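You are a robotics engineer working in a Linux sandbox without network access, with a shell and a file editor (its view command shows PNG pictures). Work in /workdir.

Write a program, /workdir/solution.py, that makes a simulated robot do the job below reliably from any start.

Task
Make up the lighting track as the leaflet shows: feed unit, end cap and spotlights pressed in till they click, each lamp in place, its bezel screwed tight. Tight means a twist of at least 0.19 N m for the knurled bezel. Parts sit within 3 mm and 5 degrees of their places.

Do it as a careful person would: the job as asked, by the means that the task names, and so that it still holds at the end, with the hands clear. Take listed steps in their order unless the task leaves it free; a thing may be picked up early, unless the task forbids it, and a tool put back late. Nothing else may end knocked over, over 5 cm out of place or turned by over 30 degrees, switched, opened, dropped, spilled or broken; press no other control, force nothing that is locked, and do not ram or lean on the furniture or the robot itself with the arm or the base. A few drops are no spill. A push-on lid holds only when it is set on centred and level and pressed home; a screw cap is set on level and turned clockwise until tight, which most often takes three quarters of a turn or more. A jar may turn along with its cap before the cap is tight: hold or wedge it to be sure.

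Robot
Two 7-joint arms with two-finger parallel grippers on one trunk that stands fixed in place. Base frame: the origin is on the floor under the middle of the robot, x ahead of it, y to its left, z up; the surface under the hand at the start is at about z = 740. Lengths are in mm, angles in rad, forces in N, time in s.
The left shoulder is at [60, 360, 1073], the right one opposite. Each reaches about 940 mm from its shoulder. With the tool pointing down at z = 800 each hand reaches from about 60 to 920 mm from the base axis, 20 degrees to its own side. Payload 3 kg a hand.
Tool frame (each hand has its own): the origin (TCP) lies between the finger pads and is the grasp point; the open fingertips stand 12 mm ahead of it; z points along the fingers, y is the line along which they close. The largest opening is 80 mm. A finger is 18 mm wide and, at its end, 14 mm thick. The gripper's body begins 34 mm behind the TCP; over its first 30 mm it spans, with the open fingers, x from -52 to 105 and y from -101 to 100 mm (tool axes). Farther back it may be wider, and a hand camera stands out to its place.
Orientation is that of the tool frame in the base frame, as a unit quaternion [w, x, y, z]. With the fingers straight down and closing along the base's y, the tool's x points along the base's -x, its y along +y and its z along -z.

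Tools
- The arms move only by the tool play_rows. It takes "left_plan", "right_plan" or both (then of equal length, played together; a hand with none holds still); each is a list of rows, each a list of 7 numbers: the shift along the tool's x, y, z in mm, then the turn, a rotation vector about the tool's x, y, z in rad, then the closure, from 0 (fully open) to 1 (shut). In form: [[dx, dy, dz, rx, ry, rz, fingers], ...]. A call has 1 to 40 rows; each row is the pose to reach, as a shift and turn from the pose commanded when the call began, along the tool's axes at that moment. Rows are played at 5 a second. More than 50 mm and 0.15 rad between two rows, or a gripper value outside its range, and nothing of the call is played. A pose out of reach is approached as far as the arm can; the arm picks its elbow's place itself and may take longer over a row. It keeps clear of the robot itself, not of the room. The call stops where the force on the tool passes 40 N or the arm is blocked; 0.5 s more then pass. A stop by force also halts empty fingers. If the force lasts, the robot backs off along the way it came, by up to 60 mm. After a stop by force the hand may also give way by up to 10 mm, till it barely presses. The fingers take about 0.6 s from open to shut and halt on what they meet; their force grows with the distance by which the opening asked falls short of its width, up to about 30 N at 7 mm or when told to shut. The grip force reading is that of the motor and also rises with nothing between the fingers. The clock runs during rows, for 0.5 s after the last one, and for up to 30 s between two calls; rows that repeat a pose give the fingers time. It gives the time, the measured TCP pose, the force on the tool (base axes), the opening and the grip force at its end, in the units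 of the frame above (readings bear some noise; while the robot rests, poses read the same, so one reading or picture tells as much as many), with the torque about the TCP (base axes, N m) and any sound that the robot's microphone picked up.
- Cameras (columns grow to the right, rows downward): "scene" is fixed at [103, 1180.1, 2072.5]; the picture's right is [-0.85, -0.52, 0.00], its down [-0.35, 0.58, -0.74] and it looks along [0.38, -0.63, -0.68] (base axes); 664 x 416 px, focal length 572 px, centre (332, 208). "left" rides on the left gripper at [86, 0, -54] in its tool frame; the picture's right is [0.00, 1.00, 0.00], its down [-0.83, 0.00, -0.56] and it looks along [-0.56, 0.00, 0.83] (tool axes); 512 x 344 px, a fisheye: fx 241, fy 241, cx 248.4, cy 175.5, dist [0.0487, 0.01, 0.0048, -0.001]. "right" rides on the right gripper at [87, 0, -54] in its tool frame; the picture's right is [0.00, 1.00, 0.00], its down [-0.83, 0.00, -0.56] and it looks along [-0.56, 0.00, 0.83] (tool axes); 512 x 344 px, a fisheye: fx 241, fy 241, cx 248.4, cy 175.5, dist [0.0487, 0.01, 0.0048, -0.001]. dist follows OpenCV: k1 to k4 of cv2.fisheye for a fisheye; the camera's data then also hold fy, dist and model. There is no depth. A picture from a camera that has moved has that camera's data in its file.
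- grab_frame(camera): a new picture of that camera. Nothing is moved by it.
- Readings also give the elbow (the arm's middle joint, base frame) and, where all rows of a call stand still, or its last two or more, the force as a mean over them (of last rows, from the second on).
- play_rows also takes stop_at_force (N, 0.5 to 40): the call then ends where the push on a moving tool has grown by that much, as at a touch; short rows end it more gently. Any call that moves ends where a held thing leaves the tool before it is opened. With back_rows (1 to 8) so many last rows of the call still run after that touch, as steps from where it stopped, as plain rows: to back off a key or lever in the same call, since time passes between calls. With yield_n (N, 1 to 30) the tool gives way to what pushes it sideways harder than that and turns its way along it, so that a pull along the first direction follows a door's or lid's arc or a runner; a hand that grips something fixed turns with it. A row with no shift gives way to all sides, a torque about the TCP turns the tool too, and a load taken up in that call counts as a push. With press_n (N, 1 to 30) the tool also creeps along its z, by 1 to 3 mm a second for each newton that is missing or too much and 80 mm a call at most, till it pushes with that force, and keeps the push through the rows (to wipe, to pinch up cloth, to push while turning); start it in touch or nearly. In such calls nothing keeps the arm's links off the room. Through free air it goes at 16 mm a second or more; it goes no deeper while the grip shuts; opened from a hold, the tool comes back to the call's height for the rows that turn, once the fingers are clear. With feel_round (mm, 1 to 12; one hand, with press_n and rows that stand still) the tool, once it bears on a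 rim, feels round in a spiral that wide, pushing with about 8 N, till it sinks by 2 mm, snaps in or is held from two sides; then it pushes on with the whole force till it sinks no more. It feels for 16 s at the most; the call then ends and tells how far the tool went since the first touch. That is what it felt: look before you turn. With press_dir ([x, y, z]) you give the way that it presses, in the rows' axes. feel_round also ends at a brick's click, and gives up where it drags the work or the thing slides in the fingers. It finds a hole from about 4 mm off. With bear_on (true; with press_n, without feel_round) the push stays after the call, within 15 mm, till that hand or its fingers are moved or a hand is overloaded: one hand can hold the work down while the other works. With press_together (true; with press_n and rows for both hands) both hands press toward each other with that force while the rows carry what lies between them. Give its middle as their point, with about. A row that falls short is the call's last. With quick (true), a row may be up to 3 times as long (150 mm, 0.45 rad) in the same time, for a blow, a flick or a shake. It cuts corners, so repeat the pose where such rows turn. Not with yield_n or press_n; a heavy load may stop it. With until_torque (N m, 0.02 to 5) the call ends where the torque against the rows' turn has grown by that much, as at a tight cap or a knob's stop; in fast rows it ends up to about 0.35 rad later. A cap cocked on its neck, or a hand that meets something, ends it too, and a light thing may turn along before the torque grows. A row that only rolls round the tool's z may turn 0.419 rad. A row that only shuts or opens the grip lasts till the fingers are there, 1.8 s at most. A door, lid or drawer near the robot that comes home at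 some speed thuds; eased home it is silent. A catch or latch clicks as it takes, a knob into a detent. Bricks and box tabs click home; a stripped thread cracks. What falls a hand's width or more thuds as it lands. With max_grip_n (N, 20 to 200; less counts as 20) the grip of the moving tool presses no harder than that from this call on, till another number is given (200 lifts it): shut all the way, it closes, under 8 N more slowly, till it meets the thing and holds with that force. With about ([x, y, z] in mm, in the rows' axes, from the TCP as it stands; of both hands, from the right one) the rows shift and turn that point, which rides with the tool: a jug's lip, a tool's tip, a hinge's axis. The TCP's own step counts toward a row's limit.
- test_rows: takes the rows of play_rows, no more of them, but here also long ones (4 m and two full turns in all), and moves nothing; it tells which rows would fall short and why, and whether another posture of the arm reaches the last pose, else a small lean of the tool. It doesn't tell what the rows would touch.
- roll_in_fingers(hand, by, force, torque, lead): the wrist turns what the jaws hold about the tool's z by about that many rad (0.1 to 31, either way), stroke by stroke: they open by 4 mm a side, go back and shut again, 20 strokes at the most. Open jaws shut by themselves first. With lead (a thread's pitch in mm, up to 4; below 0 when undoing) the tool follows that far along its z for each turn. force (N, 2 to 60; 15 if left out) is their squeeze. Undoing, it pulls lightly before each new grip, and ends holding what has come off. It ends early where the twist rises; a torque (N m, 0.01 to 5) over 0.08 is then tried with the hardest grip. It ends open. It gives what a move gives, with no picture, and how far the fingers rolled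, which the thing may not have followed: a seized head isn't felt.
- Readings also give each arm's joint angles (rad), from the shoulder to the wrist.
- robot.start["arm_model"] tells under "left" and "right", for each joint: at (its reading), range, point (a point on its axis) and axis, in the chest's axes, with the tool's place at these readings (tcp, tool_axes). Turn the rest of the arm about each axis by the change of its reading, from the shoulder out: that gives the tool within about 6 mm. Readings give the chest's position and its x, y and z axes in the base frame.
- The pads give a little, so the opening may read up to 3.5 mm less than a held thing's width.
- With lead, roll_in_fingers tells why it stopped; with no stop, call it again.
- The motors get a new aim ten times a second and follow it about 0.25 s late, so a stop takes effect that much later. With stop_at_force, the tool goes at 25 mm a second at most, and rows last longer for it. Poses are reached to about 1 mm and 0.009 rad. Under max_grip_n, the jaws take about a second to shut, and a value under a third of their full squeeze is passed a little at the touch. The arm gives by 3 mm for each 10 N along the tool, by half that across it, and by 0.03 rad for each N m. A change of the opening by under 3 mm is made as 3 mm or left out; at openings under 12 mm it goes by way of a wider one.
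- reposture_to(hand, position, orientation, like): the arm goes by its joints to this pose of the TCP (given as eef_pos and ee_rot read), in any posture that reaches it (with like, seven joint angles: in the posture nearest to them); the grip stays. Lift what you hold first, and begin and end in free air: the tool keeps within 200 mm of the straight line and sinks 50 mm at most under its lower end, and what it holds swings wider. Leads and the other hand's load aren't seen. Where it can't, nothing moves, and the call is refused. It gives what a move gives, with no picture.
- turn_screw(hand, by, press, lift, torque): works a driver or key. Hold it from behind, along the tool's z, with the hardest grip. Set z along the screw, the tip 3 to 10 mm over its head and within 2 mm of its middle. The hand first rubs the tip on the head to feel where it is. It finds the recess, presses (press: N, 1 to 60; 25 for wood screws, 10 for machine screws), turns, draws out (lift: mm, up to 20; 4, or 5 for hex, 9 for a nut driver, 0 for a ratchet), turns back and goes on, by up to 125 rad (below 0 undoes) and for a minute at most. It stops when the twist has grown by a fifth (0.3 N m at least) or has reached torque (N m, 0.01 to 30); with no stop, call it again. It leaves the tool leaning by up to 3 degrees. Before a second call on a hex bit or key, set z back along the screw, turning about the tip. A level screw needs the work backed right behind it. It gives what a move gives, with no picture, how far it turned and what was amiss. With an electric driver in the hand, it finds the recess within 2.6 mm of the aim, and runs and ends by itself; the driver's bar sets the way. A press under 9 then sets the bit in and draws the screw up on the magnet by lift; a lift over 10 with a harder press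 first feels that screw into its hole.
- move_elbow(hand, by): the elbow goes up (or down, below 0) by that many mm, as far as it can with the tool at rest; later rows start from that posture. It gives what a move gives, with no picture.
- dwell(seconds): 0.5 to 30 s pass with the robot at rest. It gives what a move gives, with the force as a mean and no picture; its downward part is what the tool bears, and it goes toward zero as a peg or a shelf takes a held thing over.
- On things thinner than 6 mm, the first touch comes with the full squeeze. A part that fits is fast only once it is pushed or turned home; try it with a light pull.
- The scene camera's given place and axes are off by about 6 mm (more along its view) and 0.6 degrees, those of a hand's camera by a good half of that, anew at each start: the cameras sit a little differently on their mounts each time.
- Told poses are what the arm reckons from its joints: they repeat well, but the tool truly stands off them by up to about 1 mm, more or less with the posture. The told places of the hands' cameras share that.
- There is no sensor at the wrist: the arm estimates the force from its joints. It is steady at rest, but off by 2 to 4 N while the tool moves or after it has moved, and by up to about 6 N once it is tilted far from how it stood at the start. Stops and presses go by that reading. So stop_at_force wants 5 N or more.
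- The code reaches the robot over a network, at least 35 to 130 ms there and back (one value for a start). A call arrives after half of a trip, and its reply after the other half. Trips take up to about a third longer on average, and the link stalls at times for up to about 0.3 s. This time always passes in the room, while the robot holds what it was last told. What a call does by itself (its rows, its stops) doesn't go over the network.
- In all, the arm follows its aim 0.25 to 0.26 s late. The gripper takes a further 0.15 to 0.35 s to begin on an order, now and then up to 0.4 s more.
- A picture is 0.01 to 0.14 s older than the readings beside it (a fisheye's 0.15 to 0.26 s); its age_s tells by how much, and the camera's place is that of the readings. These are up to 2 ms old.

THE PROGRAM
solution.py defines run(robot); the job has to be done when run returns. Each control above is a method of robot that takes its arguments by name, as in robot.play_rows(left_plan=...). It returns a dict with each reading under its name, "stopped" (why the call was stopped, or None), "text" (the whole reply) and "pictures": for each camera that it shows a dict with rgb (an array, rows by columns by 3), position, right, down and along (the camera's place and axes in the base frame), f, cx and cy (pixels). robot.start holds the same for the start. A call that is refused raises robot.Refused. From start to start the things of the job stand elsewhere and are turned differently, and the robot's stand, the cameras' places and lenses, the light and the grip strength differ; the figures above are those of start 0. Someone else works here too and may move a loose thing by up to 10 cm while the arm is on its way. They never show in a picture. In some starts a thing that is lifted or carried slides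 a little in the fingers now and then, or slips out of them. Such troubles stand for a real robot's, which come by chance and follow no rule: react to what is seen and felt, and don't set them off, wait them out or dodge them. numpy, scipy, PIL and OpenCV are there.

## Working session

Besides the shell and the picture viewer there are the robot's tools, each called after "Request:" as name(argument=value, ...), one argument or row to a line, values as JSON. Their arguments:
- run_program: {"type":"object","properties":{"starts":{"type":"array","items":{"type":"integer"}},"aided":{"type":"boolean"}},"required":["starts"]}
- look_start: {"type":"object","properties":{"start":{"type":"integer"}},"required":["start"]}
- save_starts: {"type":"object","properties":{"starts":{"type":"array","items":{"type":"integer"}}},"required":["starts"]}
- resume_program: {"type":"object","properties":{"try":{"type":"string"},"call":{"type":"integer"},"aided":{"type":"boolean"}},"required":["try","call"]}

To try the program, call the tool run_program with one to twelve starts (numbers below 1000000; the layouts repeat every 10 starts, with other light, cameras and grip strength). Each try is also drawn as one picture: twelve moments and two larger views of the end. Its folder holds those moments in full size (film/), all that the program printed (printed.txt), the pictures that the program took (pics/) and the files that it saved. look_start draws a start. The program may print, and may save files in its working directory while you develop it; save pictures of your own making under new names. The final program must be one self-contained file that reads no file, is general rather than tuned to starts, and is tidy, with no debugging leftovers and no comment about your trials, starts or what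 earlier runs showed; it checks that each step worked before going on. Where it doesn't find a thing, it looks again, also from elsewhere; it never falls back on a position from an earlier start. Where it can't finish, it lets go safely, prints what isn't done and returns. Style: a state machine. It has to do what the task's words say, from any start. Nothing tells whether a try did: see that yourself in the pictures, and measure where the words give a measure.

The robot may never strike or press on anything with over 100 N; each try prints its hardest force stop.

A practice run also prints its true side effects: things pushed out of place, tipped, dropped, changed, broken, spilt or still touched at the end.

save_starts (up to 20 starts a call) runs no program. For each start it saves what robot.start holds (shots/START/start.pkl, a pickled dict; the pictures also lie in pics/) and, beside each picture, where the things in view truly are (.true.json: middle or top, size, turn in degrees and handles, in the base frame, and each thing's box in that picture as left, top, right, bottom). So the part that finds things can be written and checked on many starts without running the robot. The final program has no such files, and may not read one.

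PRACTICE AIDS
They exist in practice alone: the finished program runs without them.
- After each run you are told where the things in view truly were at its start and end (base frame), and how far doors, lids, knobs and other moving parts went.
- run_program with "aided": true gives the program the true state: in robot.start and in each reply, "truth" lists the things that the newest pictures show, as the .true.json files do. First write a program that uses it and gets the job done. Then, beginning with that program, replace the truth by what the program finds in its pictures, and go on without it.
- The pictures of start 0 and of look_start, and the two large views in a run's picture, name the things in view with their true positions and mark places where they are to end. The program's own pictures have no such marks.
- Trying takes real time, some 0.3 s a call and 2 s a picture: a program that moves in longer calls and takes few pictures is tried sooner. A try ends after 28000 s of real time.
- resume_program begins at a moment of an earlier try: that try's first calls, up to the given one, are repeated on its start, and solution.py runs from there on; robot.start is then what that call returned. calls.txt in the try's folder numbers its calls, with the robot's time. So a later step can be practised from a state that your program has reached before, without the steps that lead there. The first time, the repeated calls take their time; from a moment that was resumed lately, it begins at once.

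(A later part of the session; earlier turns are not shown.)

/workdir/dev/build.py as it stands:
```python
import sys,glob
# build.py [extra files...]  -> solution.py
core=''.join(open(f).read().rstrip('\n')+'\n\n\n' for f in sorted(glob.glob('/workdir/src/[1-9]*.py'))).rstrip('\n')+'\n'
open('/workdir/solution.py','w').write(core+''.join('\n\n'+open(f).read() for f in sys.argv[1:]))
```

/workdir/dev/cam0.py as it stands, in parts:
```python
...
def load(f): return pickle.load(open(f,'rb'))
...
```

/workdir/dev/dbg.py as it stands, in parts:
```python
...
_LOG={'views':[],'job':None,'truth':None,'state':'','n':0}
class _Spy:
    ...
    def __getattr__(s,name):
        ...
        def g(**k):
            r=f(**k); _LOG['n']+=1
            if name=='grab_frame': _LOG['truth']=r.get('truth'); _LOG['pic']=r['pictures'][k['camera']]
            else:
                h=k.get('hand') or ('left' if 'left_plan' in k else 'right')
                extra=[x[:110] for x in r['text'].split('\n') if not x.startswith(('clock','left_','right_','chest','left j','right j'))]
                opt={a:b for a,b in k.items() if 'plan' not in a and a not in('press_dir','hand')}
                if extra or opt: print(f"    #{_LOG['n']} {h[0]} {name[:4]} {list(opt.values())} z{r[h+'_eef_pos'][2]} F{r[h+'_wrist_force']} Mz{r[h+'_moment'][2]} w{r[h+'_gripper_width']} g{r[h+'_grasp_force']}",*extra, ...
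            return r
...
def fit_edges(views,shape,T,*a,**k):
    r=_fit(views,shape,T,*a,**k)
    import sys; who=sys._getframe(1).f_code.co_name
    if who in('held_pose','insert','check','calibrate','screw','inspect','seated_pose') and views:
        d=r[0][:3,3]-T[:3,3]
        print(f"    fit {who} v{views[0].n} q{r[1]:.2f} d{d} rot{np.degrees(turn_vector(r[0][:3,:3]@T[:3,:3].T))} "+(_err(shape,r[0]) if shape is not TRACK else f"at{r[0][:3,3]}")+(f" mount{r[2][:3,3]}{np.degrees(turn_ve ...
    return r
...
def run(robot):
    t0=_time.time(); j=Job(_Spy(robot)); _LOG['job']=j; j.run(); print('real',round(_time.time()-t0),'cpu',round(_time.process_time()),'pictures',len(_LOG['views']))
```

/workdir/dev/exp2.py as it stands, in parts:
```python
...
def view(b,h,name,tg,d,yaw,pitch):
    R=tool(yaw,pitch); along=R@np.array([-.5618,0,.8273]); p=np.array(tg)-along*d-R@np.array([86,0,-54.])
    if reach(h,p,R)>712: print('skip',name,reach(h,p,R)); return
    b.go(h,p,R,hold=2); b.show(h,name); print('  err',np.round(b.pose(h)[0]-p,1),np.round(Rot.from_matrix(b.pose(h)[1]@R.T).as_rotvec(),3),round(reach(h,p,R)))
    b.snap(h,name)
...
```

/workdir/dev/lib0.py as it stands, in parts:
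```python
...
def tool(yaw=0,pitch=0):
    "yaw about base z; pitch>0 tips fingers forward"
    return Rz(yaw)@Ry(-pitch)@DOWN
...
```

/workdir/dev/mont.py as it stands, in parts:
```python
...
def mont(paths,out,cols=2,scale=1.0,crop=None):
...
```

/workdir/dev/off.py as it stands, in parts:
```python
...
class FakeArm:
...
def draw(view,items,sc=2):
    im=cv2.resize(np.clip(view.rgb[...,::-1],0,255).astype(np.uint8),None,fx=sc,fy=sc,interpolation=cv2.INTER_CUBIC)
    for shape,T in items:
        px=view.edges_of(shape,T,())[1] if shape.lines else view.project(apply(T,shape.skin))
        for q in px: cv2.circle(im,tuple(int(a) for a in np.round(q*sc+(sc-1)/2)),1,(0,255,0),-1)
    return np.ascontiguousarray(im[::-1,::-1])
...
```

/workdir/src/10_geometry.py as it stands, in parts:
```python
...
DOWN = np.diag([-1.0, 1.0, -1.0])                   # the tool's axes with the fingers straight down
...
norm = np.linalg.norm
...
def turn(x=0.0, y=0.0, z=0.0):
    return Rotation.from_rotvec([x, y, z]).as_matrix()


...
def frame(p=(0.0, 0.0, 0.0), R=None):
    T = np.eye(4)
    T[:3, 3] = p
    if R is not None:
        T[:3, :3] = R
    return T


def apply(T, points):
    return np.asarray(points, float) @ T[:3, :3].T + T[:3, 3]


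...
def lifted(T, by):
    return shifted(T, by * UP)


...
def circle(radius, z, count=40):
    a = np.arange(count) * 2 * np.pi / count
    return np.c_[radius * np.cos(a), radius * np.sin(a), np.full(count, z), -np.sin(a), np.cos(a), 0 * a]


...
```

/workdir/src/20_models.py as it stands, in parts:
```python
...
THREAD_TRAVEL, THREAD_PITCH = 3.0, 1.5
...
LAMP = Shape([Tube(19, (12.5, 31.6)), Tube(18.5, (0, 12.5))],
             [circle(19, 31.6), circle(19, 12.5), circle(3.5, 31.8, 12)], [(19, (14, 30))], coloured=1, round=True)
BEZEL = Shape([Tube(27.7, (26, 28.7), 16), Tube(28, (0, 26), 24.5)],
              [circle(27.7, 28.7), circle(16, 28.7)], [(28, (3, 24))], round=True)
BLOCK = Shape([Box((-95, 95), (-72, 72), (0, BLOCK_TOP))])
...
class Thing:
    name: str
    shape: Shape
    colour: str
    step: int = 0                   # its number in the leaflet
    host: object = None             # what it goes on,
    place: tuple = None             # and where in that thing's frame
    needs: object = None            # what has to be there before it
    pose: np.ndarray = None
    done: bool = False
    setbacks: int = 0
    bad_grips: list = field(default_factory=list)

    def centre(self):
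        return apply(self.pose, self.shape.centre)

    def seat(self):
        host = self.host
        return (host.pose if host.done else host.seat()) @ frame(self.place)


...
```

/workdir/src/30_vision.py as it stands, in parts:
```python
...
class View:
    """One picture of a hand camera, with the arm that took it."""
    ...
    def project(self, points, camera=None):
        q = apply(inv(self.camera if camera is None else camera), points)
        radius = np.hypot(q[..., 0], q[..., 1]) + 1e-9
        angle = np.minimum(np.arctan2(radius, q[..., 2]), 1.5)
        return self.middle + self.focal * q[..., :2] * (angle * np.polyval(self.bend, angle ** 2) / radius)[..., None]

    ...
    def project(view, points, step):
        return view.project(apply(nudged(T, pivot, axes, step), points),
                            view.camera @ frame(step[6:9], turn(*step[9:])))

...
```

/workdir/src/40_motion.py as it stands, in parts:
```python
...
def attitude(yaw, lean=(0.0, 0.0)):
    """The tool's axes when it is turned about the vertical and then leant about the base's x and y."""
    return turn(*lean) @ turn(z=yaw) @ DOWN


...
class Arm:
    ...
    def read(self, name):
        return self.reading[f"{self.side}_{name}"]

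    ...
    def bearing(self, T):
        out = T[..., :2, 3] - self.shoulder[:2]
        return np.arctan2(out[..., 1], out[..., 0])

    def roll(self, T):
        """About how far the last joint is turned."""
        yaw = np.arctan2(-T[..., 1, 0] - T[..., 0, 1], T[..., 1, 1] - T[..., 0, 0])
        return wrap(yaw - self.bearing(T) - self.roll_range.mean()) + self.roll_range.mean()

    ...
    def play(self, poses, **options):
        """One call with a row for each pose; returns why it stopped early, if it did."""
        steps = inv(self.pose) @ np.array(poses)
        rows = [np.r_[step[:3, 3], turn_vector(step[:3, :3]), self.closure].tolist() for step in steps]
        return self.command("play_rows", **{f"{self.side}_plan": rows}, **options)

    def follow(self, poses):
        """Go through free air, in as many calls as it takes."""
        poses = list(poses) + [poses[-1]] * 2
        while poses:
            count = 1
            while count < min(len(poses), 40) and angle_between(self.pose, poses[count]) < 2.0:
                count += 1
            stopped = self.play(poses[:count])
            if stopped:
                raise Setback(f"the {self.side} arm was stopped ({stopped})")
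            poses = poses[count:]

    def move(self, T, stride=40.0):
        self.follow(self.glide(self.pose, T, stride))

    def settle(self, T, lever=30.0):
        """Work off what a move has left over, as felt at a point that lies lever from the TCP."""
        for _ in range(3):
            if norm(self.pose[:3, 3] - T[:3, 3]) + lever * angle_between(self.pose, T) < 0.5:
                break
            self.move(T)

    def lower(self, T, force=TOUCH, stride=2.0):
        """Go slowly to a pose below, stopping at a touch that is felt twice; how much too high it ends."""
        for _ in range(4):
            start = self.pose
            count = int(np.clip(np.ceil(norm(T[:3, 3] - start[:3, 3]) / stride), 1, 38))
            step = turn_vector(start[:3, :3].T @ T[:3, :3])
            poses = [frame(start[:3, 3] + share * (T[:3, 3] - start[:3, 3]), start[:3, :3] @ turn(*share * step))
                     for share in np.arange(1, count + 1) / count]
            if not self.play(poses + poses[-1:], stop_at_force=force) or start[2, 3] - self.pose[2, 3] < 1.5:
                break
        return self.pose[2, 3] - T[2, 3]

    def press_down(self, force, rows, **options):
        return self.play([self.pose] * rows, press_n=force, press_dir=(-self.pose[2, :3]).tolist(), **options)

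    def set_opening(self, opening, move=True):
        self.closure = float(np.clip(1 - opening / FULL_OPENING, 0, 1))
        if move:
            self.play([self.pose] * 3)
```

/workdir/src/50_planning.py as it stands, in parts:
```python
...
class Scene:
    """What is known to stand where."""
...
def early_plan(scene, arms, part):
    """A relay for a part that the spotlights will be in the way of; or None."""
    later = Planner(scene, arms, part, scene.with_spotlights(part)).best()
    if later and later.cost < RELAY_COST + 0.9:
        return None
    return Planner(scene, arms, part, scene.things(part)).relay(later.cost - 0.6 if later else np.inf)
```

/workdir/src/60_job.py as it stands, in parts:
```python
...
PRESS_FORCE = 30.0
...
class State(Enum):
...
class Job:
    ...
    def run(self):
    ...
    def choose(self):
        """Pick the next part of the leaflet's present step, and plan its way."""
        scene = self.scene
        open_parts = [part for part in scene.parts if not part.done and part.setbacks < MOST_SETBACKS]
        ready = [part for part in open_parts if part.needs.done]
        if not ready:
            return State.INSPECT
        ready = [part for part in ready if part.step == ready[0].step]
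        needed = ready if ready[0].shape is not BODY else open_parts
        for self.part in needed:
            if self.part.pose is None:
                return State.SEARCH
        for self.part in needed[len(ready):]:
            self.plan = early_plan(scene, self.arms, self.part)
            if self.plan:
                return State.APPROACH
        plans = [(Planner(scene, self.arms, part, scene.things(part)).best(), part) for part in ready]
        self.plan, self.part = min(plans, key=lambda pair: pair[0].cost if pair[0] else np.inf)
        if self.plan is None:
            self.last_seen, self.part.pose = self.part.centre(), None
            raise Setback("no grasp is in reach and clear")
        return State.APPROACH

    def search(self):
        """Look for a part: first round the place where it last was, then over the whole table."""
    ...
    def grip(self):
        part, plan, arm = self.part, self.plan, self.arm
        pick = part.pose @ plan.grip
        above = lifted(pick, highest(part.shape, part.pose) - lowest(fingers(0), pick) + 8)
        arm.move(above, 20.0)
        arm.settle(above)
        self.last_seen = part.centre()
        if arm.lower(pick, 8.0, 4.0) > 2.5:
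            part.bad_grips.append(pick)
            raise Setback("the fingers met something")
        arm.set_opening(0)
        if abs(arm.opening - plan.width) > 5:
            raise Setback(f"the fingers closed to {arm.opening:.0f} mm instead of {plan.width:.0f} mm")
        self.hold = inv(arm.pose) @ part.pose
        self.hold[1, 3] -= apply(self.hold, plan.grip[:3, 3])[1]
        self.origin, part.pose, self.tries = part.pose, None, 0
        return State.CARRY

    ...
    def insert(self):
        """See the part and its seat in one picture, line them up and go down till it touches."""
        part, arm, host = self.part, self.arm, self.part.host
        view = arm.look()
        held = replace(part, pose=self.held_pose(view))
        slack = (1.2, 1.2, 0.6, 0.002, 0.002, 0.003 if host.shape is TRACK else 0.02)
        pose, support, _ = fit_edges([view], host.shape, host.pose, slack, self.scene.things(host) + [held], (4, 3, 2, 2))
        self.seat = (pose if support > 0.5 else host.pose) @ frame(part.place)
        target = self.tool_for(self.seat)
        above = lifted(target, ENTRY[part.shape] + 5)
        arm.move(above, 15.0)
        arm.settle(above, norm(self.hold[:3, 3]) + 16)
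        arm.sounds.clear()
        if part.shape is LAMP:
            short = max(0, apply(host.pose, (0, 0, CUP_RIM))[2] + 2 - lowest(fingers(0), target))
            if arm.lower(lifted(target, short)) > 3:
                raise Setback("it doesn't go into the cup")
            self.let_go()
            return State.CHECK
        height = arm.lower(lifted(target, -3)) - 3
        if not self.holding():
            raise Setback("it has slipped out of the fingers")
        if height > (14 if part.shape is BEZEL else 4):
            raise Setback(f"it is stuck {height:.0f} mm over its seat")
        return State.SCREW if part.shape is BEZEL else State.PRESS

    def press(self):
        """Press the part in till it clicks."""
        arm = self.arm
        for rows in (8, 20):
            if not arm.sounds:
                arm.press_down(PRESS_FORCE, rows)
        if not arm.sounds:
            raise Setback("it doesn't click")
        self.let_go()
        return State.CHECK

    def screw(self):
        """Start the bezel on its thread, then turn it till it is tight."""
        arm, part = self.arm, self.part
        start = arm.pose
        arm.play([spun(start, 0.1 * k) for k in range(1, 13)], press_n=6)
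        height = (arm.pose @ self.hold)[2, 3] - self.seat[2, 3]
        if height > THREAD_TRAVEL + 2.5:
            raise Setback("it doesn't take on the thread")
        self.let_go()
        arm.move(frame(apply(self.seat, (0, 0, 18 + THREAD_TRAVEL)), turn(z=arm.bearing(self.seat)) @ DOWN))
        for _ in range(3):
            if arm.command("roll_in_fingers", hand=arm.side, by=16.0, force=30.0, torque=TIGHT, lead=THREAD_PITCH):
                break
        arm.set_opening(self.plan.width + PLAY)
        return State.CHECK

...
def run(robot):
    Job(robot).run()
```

```bash
cd /workdir; cat > dev/log.py <<'E'
import sys,re
for l in open(sys.argv[1]):
    l=re.sub(r' \| stops so far: [^|\n]*','',l.rstrip())
    if re.search(r'play \[\] [^|]*$',l): continue
    l=re.sub(r'stopped in row (\d+) \(\w+ hand\): the force on the tool changed by.*',r'TOUCH \1',l)
    print(l[:190])
E
python3 dev/log.py runs/013_start22/printed.txt | head -150
```

```text
  survey #0
    fit calibrate v5 q0.93 d[ 6.1 -1.8 -6.9] rot[-0.  -0.1  0. ] at[724.2 149.9 740.1] mount[ 0.8  2.3 -1.4][-0.5  0.3 -0.2]
    fit calibrate v5 q0.93 d[ 1.2 -1.8 -6.9] rot[-0.  -0.1 -0. ] at[724.2 149.9 740.1] mount[ 0.8  2.4 -1.5][-0.4  0.2 -0.2]
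    fit calibrate v5 q0.71 d[ 2.7 -4.1 13.5] rot[ 0.3  0.  -0.8] at[730.7 147.6 760.5] mount[ -5.   10.1 -18.7][-0.8  0.5  0.8]
    fit calibrate v9 q0.93 d[ 5.5  0.5 -0.5] rot[ 0.1 -0.  -0.1] at[724.6 150.4 739.6] mount[-1.4 -0.4  7.4][ 0.4 -0.   0.1]
    fit calibrate v9 q0.94 d[ 0.5  0.5 -0.4] rot[ 0.1 -0.  -0.1] at[724.7 150.4 739.6] mount[-1.4 -0.4  7.3][ 0.4 -0.   0.1]
    fit calibrate v9 q0.94 d[-4.5  0.5 -0.4] rot[ 0.1 -0.  -0.1] at[724.7 150.4 739.7] mount[-1.4 -0.4  7.3][ 0.4 -0.   0.1]
APPROACH feed unit #30 t90.4 left seat at[752.1 469.8 762. ] c0.74 z42 w19.0 tilt0.16 roll-0.0
    judge feed unit v13 q0.81 d[-2.5 -9.  -0.1] err[-0.4  0.9 -0.1] yaw-0.1 tilt0.0/0
  grip #32
    #37 l play [8.0] z805.4 F[-0.2, 1.4, 2.7] Mz0.17 w35.1 g0.0
    width 17.7 force 37.8 hold[ 7.6  0.  43.1]
  carry #38
  insert #39
    fit held_pose v14 q0.76 d[0.5 0.9 0.3] rot[ 0.8 -1.7  4.3] err[0.4 0.2 0.7] yaw-1.6 tilt1.6/0
    fit insert v14 q0.94 d[0.  0.1 0.2] rot[-0. -0.  0.] at[724.7 150.5 739.9]
    #45 l play [6.0] z821.3 F[-0.8, 0.5, 0.1] Mz-0.07 w17.1 g38.0 | TOUCH 12
    #46 l play [6.0] z821.2 F[-2.2, 0.9, -0.8] Mz-0.3 w17.1 g38.5 | TOUCH 3
  press #46
    #47 l play [30.0] z819.7 F[-16.2, 3.8, 29.6] Mz-0.2 w17.4 g37.6 | heard: snap
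  check #48
    fit check v15 q0.81 d[-0.2  0.1  0.6] rot[-0.4  0.3  0.4] err[-0.6  0.6  0.6] yaw-0.6 tilt0.4/0
APPROACH end cap #50 t124.8 left seat at[812.8  45.8 755. ] c0.77 z14 w30.6 tilt0.16 roll0.2
    judge end cap v16 q0.89 d[-4.6  0.6 -0.5] err[ 0.3  0.5 -0.7] yaw0.1 tilt0.0/0
  grip #52
    #57 l play [8.0] z768.3 F[1.3, 1.4, -1.2] Mz-0.04 w46.4 g0.1
    width 30.2 force 37.5 hold[ 2.   4.  13.7]
  carry #58
  insert #59
    fit held_pose v17 q0.72 d[-0.1 -0.   1.1] rot[0.1 2.9 0.2] err[ 0.1 -0.1  0.2] yaw-0.8 tilt3.6/0
    fit insert v17 q0.93 d[-0.1 -0.1  0.3] rot[-0.  0. -0.] at[724.6 150.3 739.9]
    #65 l play [6.0] z790.4 F[-2.7, 1.5, 2.0] Mz0.05 w30.2 g37.8 | TOUCH 13
    #66 l play [6.0] z790.2 F[-2.9, 2.2, 1.6] Mz-0.06 w30.2 g37.7 | TOUCH 4
  press #66
    #67 l play [30.0] z788.3 F[-12.7, 9.2, 29.3] Mz-0.03 w30.2 g38.0 | heard: snap
  check #68
    fit check v18 q0.91 d[ 0.5  0.7 -1.7] rot[-0.2 -0.   0.3] err[ 0.   0.9 -1. ] yaw-0.7 tilt0.2/0
APPROACH white spotlight #70 t156.1 left seat at[797.8 544.2 762.7] c0.11 z81 w52.0 tilt0.00 roll-0.5
    judge white spotlight v19 q0.91 d[-0.7 -0.6 -0.9] err[ 0.1  0.6 -0.2] yaw-0.1 tilt0.0/0
  grip #72
    #77 l play [8.0] z842.6 F[-1.4, 2.5, -2.5] Mz0.0 w68.4 g0.1
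    width 51.0 force 37.8 hold[ 0.3 -0.  80.8]
  carry #78
  insert #79
    fit held_pose v20 q0.74 d[ 1.2  0.1 -0.9] rot[-0.6  0.5  0.1] err[ 1.1  0.3 -1. ] yaw-0.4 tilt0.5/0
    fit insert v20 q0.91 d[0.1 0.1 0.3] rot[-0.  -0.   0.1] at[724.7 150.5 739.9]
    #85 l play [6.0] z858.3 F[-1.7, 1.1, -3.3] Mz0.1 w51.0 g38.0 | TOUCH 13
    #86 l play [6.0] z858.3 F[-1.8, 1.6, -3.6] Mz0.04 w51.0 g38.2 | TOUCH 3
  press #86
    #87 l play [30.0] z856.5 F[-10.3, 6.0, 27.8] Mz-0.05 w51.0 g38.0 | heard: snap
  check #88
    fit check v21 q0.82 d[ 0.5 -0.   0.1] rot[-0.1 -0.2  0.5] err[-0.   0.5  0. ] yaw-0.5 tilt0.3/0
APPROACH gold spotlight #90 t214.3 left seat at[824.7 416.2 761.1] c0.12 z81 w52.0 tilt0.00 roll0.1
    judge gold spotlight v22 q0.92 d[-0.3  1.4 -0.4] err[ 0.4  0.6 -1.3] yaw0.5 tilt0.0/0
  grip #92
    #97 l play [8.0] z841.5 F[-0.3, -0.1, -2.0] Mz0.06 w68.1 g0.1
    width 51.3 force 38.6 hold[ 0.1  0.  80.9]
  carry #98
  insert #99
    fit held_pose v23 q0.80 d[ 0.7  0.8 -0.2] rot[ 0.1 -0.1  0. ] err[ 1.4  1.1 -1.9] yaw0.5 tilt0.3/0
    fit insert v23 q0.85 d[-0.1  0.2  0.2] rot[ 0. -0.  0.] at[724.6 150.6 739.9]
    #105 l play [6.0] z857.0 F[1.6, 2.3, -4.4] Mz0.04 w51.3 g38.1 | TOUCH 12
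    #106 l play [6.0] z857.0 F[-0.2, 2.2, -3.3] Mz-0.02 w51.3 g38.6 | TOUCH 3
  press #106
    #107 l play [30.0] z855.7 F[-10.7, 9.1, 29.2] Mz0.0 w51.3 g37.8 | heard: snap
  check #108
    fit check v24 q0.90 d[ 0.7  1.  -0.4] rot[ 0.4 -0.2 -0.3] err[-0.   1.3 -0.5] yaw-0.3 tilt0.6/0
APPROACH black spotlight #110 t268.0 left seat at[873.4 502.1 760.8] c0.78 z81 w52.0 tilt0.16 roll0.1
    judge black spotlight v25 q0.78 d[-0.9 -1.  -0.1] err[ 0.5  1.2 -1.3] yaw2.0 tilt0.0/0
  grip #112
    #117 l play [8.0] z842.2 F[-0.4, 1.4, 0.4] Mz0.01 w68.4 g0.1
    width 51.6 force 38.1 hold[12.2  0.1 80.5]
  carry #118
  insert #119
    fit held_pose v26 q0.80 d[ 0.4  1.  -1. ] rot[-0.8  0.8 -2.3] err[ 2.   2.1 -2.6] yaw-0.7 tilt0.9/0
    fit insert v26 q0.89 d[-0.  -0.   0.1] rot[-0. -0.  0.] at[724.7 150.4 739.7]
    #125 l play [6.0] z864.4 F[0.7, 1.6, -2.1] Mz0.05 w51.6 g37.6 | TOUCH 12
    #126 l play [6.0] z858.2 F[-1.3, 3.2, 1.4] Mz-0.08 w51.6 g37.2
  press #126
    #127 l play [30.0] z856.3 F[-6.1, 9.4, 27.7] Mz-0.11 w51.6 g38.5 | heard: snap
  check #128
    #129 l play [] z849.3 F[-0.2, 1.1, -1.5] Mz0.03 w67.6 g0.0| stopped in row 3 (left hand): the force on the tool passed its limit at 40 N (the readings are from after the
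black spotlight: the left arm was stopped (stopped in row 3 (left hand): the force on the tool passed its limit at 40 N (the readings are from after the stop); the commanded pose is now the 
  recover #129
APPROACH black spotlight #130 t313.9 left seat at[727.9 218.  774. ] c0.13 z81 w52.0 tilt0.01 roll-0.6
    judge black spotlight v27 q0.69 d[-1.1 -3.3  0.4] err[ 1.3 -0.4 -1.7] yaw0.7 tilt0.7/0
  grip #132
    #137 l play [8.0] z855.2 F[-1.2, 0.6, 1.1] Mz-0.02 w67.6 g0.0
    width 51.6 force 37.6 hold[ 0.3  0.3 81. ]
  carry #138
    #139 l play [] z892.5 F[0.3, 1.8, -4.2] Mz0.0 w51.6 g38.0 | heard: pop
  insert #139
    fit held_pose v28 q0.64 d[-0.5 -0.4  0.2] rot[ 0.   0.4 -0.4] err[ 0.5 -1.  -2.3] yaw-0.7 tilt0.5/0
    fit insert v28 q0.84 d[-0.  -0.3  0.1] rot[-0.   0.  -0.1] at[724.7 150.1 739.8]
    #145 l play [6.0] z856.6 F[-1.0, 1.3, -1.5] Mz0.01 w51.6 g37.7| TOUCH 13
    #146 l play [6.0] z856.3 F[1.0, 1.4, 2.6] Mz0.03 w51.6 g37.7
  press #146
    #147 l play [30.0] z855.1 F[-6.0, 1.6, 27.4] Mz0.12 w51.6 g37.6 | heard: snap
  check #148
    #149 l play [] z846.1 F[-0.8, 1.4, 0.9] Mz0.12 w67.6 g0.1| stopped in row 3 (left hand): the force on the tool passed its limit at 40 N (the readings are from after the
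black spotlight: the left arm was stopped (stopped in row 3 (left hand): the force on the tool passed its limit at 40 N (the readings are from after the stop); the commanded pose is now the 
  recover #149
APPROACH black spotlight #150 t357.9 left seat at[726.7 213.6 774.3] c0.12 z81 w52.0 tilt0.01 roll-0.4
    judge black spotlight v29 q0.73 d[-0.4  0.9  0.7] err[ 0.9 -0.3 -1. ] yaw0.4 tilt0.7/0
  grip #152
    #157 l play [8.0] z855.7 F[0.6, 0.1, -0.4] Mz-0.05 w67.6 g0.0
    width 51.6 force 38.0 hold[-0.1 -0.4 80.9]
  carry #158
    #159 l play [] z892.6 F[-1.7, 0.6, -1.8] Mz0.07 w51.6 g38.0 | heard: pop
  insert #159
    fit held_pose v30 q0.76 d[-0.5  0.8  0.3] rot[ 0.7  1.  -0.1] err[ 1.3  0.3 -1.1] yaw0.5 tilt1.1/1
    fit insert v30 q0.88 d[0.  0.2 0.1] rot[-0.  0. -0.] at[724.7 150.6 739.8]
    #165 l play [6.0] z857.4 F[-0.3, 0.0, -2.4] Mz0.1 w51.6 g38.2| TOUCH 13
    #166 l play [6.0] z857.4 F[-0.9, 0.5, -2.0] Mz0.05 w51.6 g38.1| TOUCH 4
  press #166
    #167 l play [30.0] z855.7 F[-10.3, 1.1, 26.7] Mz0.1 w51.6 g37.8 | heard: snap
  check #168
    fit check v31 q0.90 d[ 1.  -1.  -0.6] rot[-0.1 -0.1 -0. ] err[ 0.6 -0.3 -0.8] yaw-0.1 tilt0.2/0
APPROACH orange lamp #170 t399.0 left seat at[595.8 -80.7 739.8] c0.02 z26 w38.0 tilt0.00 roll0.0
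    judge orange lamp v32 q0.95 d[3.4 4.6 0.2] err[ 0.2 -0.  -0.2] tilt0.0/0
  grip #172
    #177 l play [8.0] z765.0 F[0.0, 1.3, 0.8] Mz-0.04 w54.5 g0.1
    width 37.1 force 38.2 hold[ 0.1 -0.1 25.1]
  carry #178
  insert #179
    fit held_pose v33 q0.92 d[ 0.7  0.4 -0.5] rot[-0.  -0.1 -0. ] err[0.3 0.6 0. ] tilt0.4/0
    fit insert v33 q0.92 d[ 0.   0.8 -0.2] rot[ 0.  -0.  -0.2] err[ 0.6  0.4 -1. ] yaw-0.3 tilt0.2/0
    #182 l play [6.0] z893.1 F[1.2, -0.2, -2.2] Mz0.25 w37.1 g38.4
  check #183
    fit check v34 q0.97 d[-0.1  0.6  1.2] rot[-0.  0. -0.] err[ 0.3  0.1 -0. ] tilt0.2/0
APPROACH green lamp #185 t428.0 right seat at[ 701.  -108.5  739.4] c0.02 z26 w38.0 tilt0.00 roll0.0
    judge green lamp v35 q0.95 d[-0.9  0.2 -0. ] err[ 0.1 -0.2 -0.8] tilt0.0/0
  grip #188
    #193 r play [8.0] z765.8 F[-2.4, 0.3, 1.0] Mz0.02 w53.9 g0.1
    width 37.1 force 38.0 hold[-0.3 -0.1 26.5]
  carry #194
  insert #195
    fit held_pose v36 q0.90 d[ 0.4  0.2 -0.7] rot[-0.9  1.2  0. ] err[ 1.1  1.  -2. ] tilt0.7/1
    fit insert v36 q0.91 d[ 0.3 -0.7 -0. ] rot[ 0.  -0.  -0.1] err[ 0.2  0.5 -0.5] yaw-0.4 tilt0.6/0
    #200 r play [6.0] z893.9 F[-2.1, -0.4, 0.9] Mz-0.01 w37.1 g37.7
  check #201
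    fit check v37 q0.97 d[ 0.8 -0.2 -0.1] rot[-0.  0.  0.] err[-0.3 -0.2 -0.9] tilt0.5/0
APPROACH pink lamp #203 t462.8 right [ 600. -140.] at[ 661.7 -252.3  739.9] c1.61 z26 w38.0 tilt0.00 roll-0.0
    judge pink lamp v38 q0.95 d[-0.3  0.2  0.3] err[ 0.4 -0.   0. ] tilt0.0/0
  grip #205
    #210 r play [8.0] z765.9 F[-1.7, -0.8, 0.7] Mz-0.11 w54.2 g0.1
    width 36.8 force 37.5 hold[ 0.1  0.  25.8]
  carry #211
  set_down #212
    fit held_pose v39 q0.89 d[ 0.5  0.1 -1.9] rot[-0.5  1.4 -0. ] err[ 0.3  0.2 -1.6] tilt1.4/0
```

View /workdir/runs/013_start22/film.png

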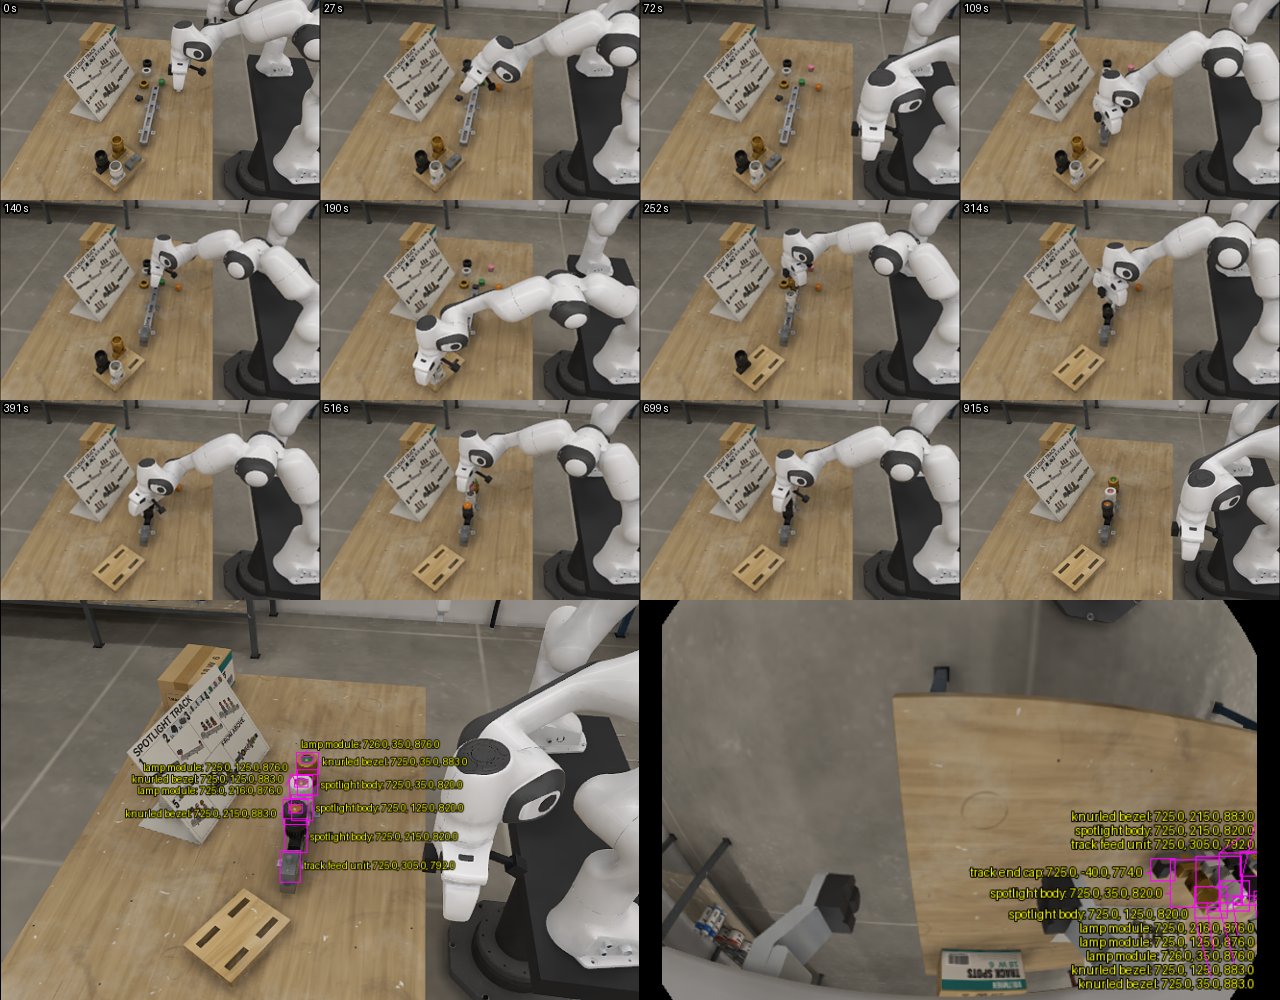

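```bash
cd /workdir; grep -A3 -E "#(47|87|107|127|147|167) l play" runs/013_start22/printed.txt | cut -c1-260; python3 - <<'E'
import re
L=[l.split() for l in open('/workdir/runs/013_start22/calls.txt') if l[0].isdigit()]
t=[float(l[1]) for l in L]; print(L[:3])
print(' '.join(f"{l[0]}{l[3][0]}:{b-a:.1f}" for l,a,b in zip(L[1:],t,t[1:]) if int(l[0])<112 or int(l[0])>300))
E
python3 dev/log.py runs/013_start22/printed.txt | grep -E "roll |screw|play \[6\]|APPROACH.*bezel"
```

```text
    #47 l play [30.0] z819.7 F[-16.2, 3.8, 29.6] Mz-0.2 w17.4 g37.6 | heard: snap
  check #48
    fit check v15 q0.81 d[-0.2  0.1  0.6] rot[-0.4  0.3  0.4] err[-0.6  0.6  0.6] yaw-0.6 tilt0.4/0
APPROACH end cap #50 t124.8 left seat at[812.8  45.8 755. ] c0.77 z14 w30.6 tilt0.16 roll0.2
--
    #87 l play [30.0] z856.5 F[-10.3, 6.0, 27.8] Mz-0.05 w51.0 g38.0 | heard: snap
  check #88
    fit check v21 q0.82 d[ 0.5 -0.   0.1] rot[-0.1 -0.2  0.5] err[-0.   0.5  0. ] yaw-0.5 tilt0.3/0
APPROACH gold spotlight #90 t214.3 left seat at[824.7 416.2 761.1] c0.12 z81 w52.0 tilt0.00 roll0.1
--
    #107 l play [30.0] z855.7 F[-10.7, 9.1, 29.2] Mz0.0 w51.3 g37.8 | heard: snap
  check #108
    fit check v24 q0.90 d[ 0.7  1.  -0.4] rot[ 0.4 -0.2 -0.3] err[-0.   1.3 -0.5] yaw-0.3 tilt0.6/0
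APPROACH black spotlight #110 t268.0 left seat at[873.4 502.1 760.8] c0.78 z81 w52.0 tilt0.16 roll0.1
--
    #127 l play [30.0] z856.3 F[-6.1, 9.4, 27.7] Mz-0.11 w51.6 g38.5 | heard: snap
  check #128
    #129 l play [] z849.3 F[-0.2, 1.1, -1.5] Mz0.03 w67.6 g0.0 | stops so far: 1, the hardest at 40 N | stopped in row 3 (left hand): the force on the tool passed its limit at 40 N (the readings are from after the 
black spotlight: the left arm was stopped (stopped in row 3 (left hand): the force on the tool passed its limit at 40 N (the readings are from after the stop); the commanded pose is now the measured one)
--
    #147 l play [30.0] z855.1 F[-6.0, 1.6, 27.4] Mz0.12 w51.6 g37.6 | heard: snap | stops so far: 1, the hardest at 40 N
    #148 l play [] z855.0 F[-0.6, 1.4, 1.1] Mz0.12 w67.6 g0.0 | stops so far: 1, the hardest at 40 N
  check #148
    #149 l play [] z846.1 F[-0.8, 1.4, 0.9] Mz0.12 w67.6 g0.1 | stops so far: 2, the hardest at 40 N | stopped in row 3 (left hand): the force on the tool passed its limit at 40 N (the readings are from after the 
--
    #167 l play [30.0] z855.7 F[-10.3, 1.1, 26.7] Mz0.1 w51.6 g37.8 | heard: snap | stops so far: 2, the hardest at 40 N
    #168 l play [] z855.7 F[-0.9, -1.1, 0.6] Mz0.13 w68.4 g0.0 | stops so far: 2, the hardest at 40 N
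  check #168
    #169 l play [] z909.5 F[0.6, 0.3, -2.2] Mz-0.09 w68.4 g0.1 | stops so far: 2, the hardest at 40 N
[['1', '4.0', 's', 'play_rows'], ['2', '6.5', 's', 'play_rows'], ['3', '6.5', 's', 'grab_frame']]
2p:2.5 3g:0.0 4p:3.4 5g:0.0 6p:3.2 7p:4.1 8g:0.1 9p:3.4 10g:0.0 11p:6.5 12g:0.0 13p:18.4 14p:5.6 15g:0.0 16p:4.7 17g:0.0 18p:4.8 19g:0.1 20p:4.8 21g:0.0 22p:6.2 23p:4.2 24g:0.0 25p:4.8 26g:0.0 27p:4.8 28g:0.1 29p:4.7 30g:0.1 31p:5.9 32g:0.0 33p:2.1 34p:1.2 35p:1.1 36p:1.1 37p:2.2 38p:1.5 39p:3.4 40g:0.1 41p:1.4 42p:1.1 43p:1.1 44p:1.2 45p:3.0 46p:1.2 47p:2.1 48p:2.4 49p:2.2 50g:0.0 51p:3.4 52g:0.0 53p:2.1 54p:1.1 55p:1.2 56p:1.1 57p:1.9 58p:1.6 59p:2.9 60g:0.1 61p:1.4 62p:1.1 63p:1.1 64p:1.2 65p:3.1 66p:1.3 67p:2.1 68p:2.4 69p:2.2 70g:0.0 71p:24.2 72g:0.1 73p:1.9 74p:1.2 75p:1.1 76p:1.2 77p:2.9 78p:1.5 79p:8.3 80g:0.0 81p:1.4 82p:1.2 83p:1.1 84p:1.1 85p:3.1 86p:1.2 87p:2.2 88p:2.4 89p:2.1 90g:0.0 91p:19.2 92g:0.0 93p:1.8 94p:1.2 95p:1.1 96p:1.2 97p:2.9 98p:1.5 99p:8.6 100g:0.1 101p:1.4 102p:1.1 103p:1.2 104p:1.1 105p:3.0 106p:1.2 107p:2.2 108p:2.8 109p:2.1 110g:0.1 111p:12.1 301p:2.1 302g:0.0 303p:5.6 304p:5.2 305g:0.0 306p:1.7 307p:2.4 308p:2.0 309p:3.8 310g:0.0 311p:5.5 312p:1.4 313p:1.3 314p:2.1 315p:4.7 316p:6.4 317g:0.0 318p:1.7 319p:1.2 320p:1.1 321p:1.2 322p:2.3 323p:1.5 324p:6.5 325g:0.1 326p:1.5 327p:1.2 328p:1.1 329p:1.1 330p:2.9 331p:1.2 332p:3.0 333p:1.9 334p:4.8 335r:51.5 336p:1.1 337p:2.2 338g:0.0 339p:5.3 340p:1.9
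APPROACH gold bezel #236 t527.4 right seat at[801.  -79.7 740. ] c0.80 z18 w56.0 tilt0.00 roll-0.4
  screw #250
    #251 r play [6] z888.6 F[0.1, 3.0, 5.2] Mz-0.02 w55.4 g38.1
    #254 r roll [16.0, 30.0, 0.45, 1.5] z883.0 F[-3.0, 1.1, 0.2] Mz-0.14 w69.6 g0.0| fingers rolled: 11.537 | strokes: 7 | stopped: the twist at the wrist rose to the torque asked for
APPROACH black bezel #257 t632.4 right [ 600. -140.] at[ 817.6 -285.1  740. ] c1.63 z18 w56.0 tilt0.00 roll-0.6
APPROACH black bezel #270 t663.4 left seat at[ 600.8 -139.3  740. ] c0.01 z18 w56.0 tilt0.00 roll-0.0
  screw #295
    #296 l play [6] z889.1 F[0.0, -1.2, 4.9] Mz-0.01 w55.4 g37.5
    #299 l roll [16.0, 30.0, 0.45, 1.5] z884.4 F[-0.9, 0.0, 0.5] Mz-0.26 w69.9 g0.0| fingers rolled: 11.711 | strokes: 6 | stopped: the twist at the wrist rose to the torque asked for
APPROACH white bezel #302 t777.0 right [ 620. -160.] at[ 806.  -197.5  739.9] c1.60 z18 w56.0 tilt0.00 roll0.0
APPROACH white bezel #314 t808.0 left seat at[ 620.4 -160.1  740. ] c0.05 z18 w56.0 tilt0.00 roll0.1
  screw #331
    #332 l play [6] z889.1 F[-2.4, 3.2, 5.3] Mz0.03 w54.5 g37.7
    #335 l roll [16.0, 30.0, 0.45, 1.5] z885.3 F[0.2, 1.0, 2.4] Mz-0.04 w69.9 g0.1| fingers rolled: 12.27 | strokes: 6 | stopped: the twist at the wrist rose to the torque asked for
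```

```bash
cd /workdir; export OMP_NUM_THREADS=1 OPENBLAS_NUM_THREADS=1; cat >> dev/off.py <<'E'
def rec(run,n):
    "recorded view -> (view, record, things)"
    r=pickle.load(open(f'/workdir/runs/{run}/v{n:03d}.pkl','rb')); r['rgb']=cv2.imdecode(r['rgb'],1)
    a=FakeArm(r['side']); a.pose=r['tool']; a.opening=r['opening']; a.mount_error=r['mount']
    S=Scene()
    for t in [S.track,S.leaflet,S.block]+S.parts:
        if t.name in r['poses']: t.pose,t.done=r['poses'][t.name]
    r['P']=next((p for p in S.parts if p.name==r['part']),None)
    return View(r,a),r,S
def crop(view,im,point,w,h,sc):
    c=view.project(np.array(point,float))*sc; c=np.array(im.shape[1::-1])-c
    return cv2.getRectSubPix(im,(w,h),tuple(map(float,c)))
E
cat > dev/t9.py <<'E'
exec(open('/workdir/dev/off.py').read())
ims=[]
for n in map(int,sys.argv[2:]):
    v,r,S=rec(sys.argv[1],n); p=r['P']; tool=v.tool
    T,q,_=fit_edges([v],p.shape,tool@r['hold'],(2.5,.7,2.5,.01,.04,0 if p.shape.round else .05),(),(6,4,3,2,2),tool[:3,:3],tool[:3,3])
    ims.append(crop(v,draw(v,[(p.shape,T)],2),apply(T,p.shape.centre),500,440,2))
mont(ims,'/workdir/v/a.png',3,1)
E
python3 dev/t9.py 013_start22 14 17 20 23 26 55
```

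```text
(no output)
```

View /workdir/v/a.png

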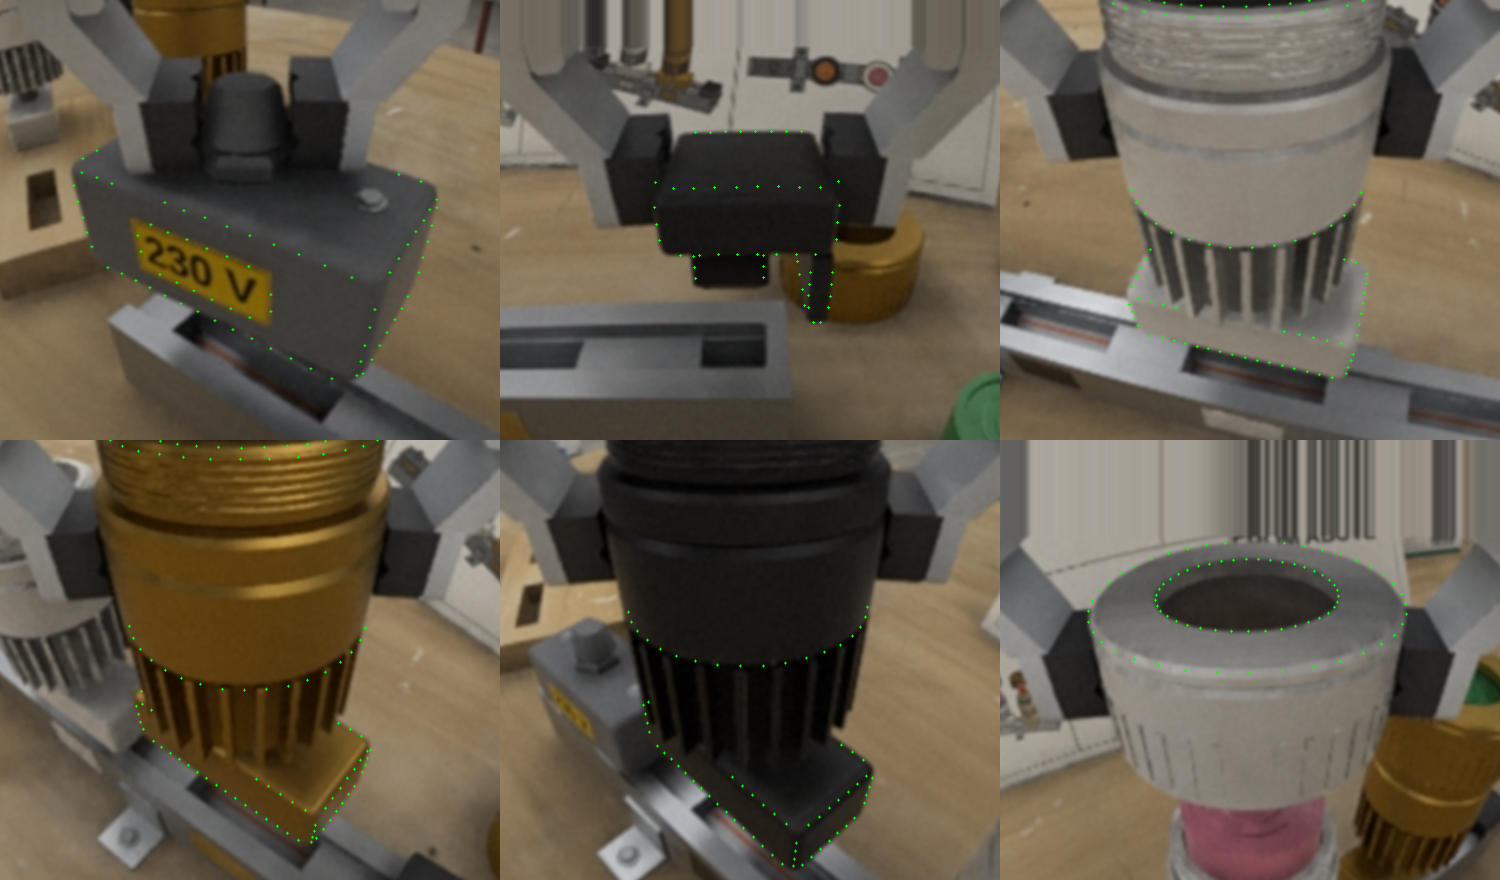

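```bash
cd /workdir; python3 - <<'E'
p='src/40_motion.py'; s=open(p).read()
old=s[s.index("    def settle("):s.index("    def lower(")]
new='''    def settle(self, T, point=(0.0, 0.0, 0.0)):
        """Go to a pose, and work off by how much a point of the tool frame is left beside its place."""
        for _ in range(3):
            self.move(T, 15.0)
            if norm((apply(self.pose, point) - apply(T, point))[:2]) < 0.6:
                break

'''
s=s.replace(old,new)
old=s[s.index("    def press_down("):s.index("    def set_opening(")]
new='''    def push(self, by, force):
        """Go up by that much, or down if below 0, till the push has grown by force; True if it has."""
        count = int(abs(by) / 1.5) + 1
        return bool(self.play([lifted(self.pose, by * k / count) for k in range(1, count + 1)], stop_at_force=force))

'''
s=s.replace(old,new)
s=s.replace("poses = list(poses) + [poses[-1]] * 2","poses = list(poses) + [poses[-1]]")
open(p,'w').write(s)
p='src/60_job.py'; s=open(p).read()
s=s.replace('''        arm.move(above, 20.0)
        arm.settle(above)
''','''        arm.move(above, 25.0)
''')
s=s.replace('''        arm.move(above, 15.0)
        arm.settle(above, norm(self.hold[:3, 3]) + 16)
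''','''        arm.settle(above, apply(self.hold, (0, 0, part.shape.bounds.low[2])))
''')
s=s.replace('''        for rows in (8, 20):
            if not arm.sounds:
                arm.press_down(PRESS_FORCE, rows)
''','''        for force in (26.0, 32.0):
            if not arm.sounds:
                arm.push(-22, force)
''')
s=s.replace('''        arm.move(frame(apply(self.seat, (0, 0, 18 + THREAD_TRAVEL)), turn(z=arm.bearing(self.seat)) @ DOWN))
''','''        arm.settle(frame(apply(self.seat, (0, 0, 18 + THREAD_TRAVEL)), attitude(arm.bearing(arm.pose) + arm.roll(arm.pose))))
''')
s=s.replace('''            self.plan = early_plan(scene, self.arms, self.part)
            if self.plan:
                return State.APPROACH
''','''            if self.part.reachable_at is None or norm(self.part.reachable_at - self.part.centre()) > 10:
                self.plan = early_plan(scene, self.arms, self.part)
                if self.plan:
                    return State.APPROACH
                self.part.reachable_at = self.part.centre()
''')
open(p,'w').write(s)
p='src/20_models.py'; s=open(p).read()
s=s.replace("    setbacks: int = 0\n","    reachable_at: np.ndarray = None     # a place where it was found to stay within reach\n    setbacks: int = 0\n")
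s=s.replace("[circle(27.7, 28.7), circle(16, 28.7)]","[circle(27.7, 28.7), circle(16, 28.7), circle(28, 0.5)]")
s=s.replace("[circle(19, 31.6), circle(19, 12.5), circle(3.5, 31.8, 12)]","[circle(19, 31.6), circle(19, 12.5), circle(18.5, 0.5), circle(3.5, 31.8, 12)]")
open(p,'w').write(s)
p='dev/dbg.py'; s=open(p).read()
s=s.replace("if not x.startswith(('clock',","if not x.startswith(('stops so far','clock',")
s=s.replace("                opt={","                _LOG.setdefault('calls',[]).append((_LOG['n'],_LOG['state'],name,k,{a:b for a,b in r.items() if a.startswith(h) or a in('clock','stopped','heard')}))\n                opt={")
s=s.replace("j.run(); print('real'","\n    try: j.run()\n    finally: pickle.dump(_LOG['calls'],open('calls.pkl','wb'))\n    print('real'")
s=s.replace("x[:110]","x[:160]")
open(p,'w').write(s)
E
python3 dev/build.py dev/dbg.py; python3 -c "import solution"
```

```text
(no output)
```

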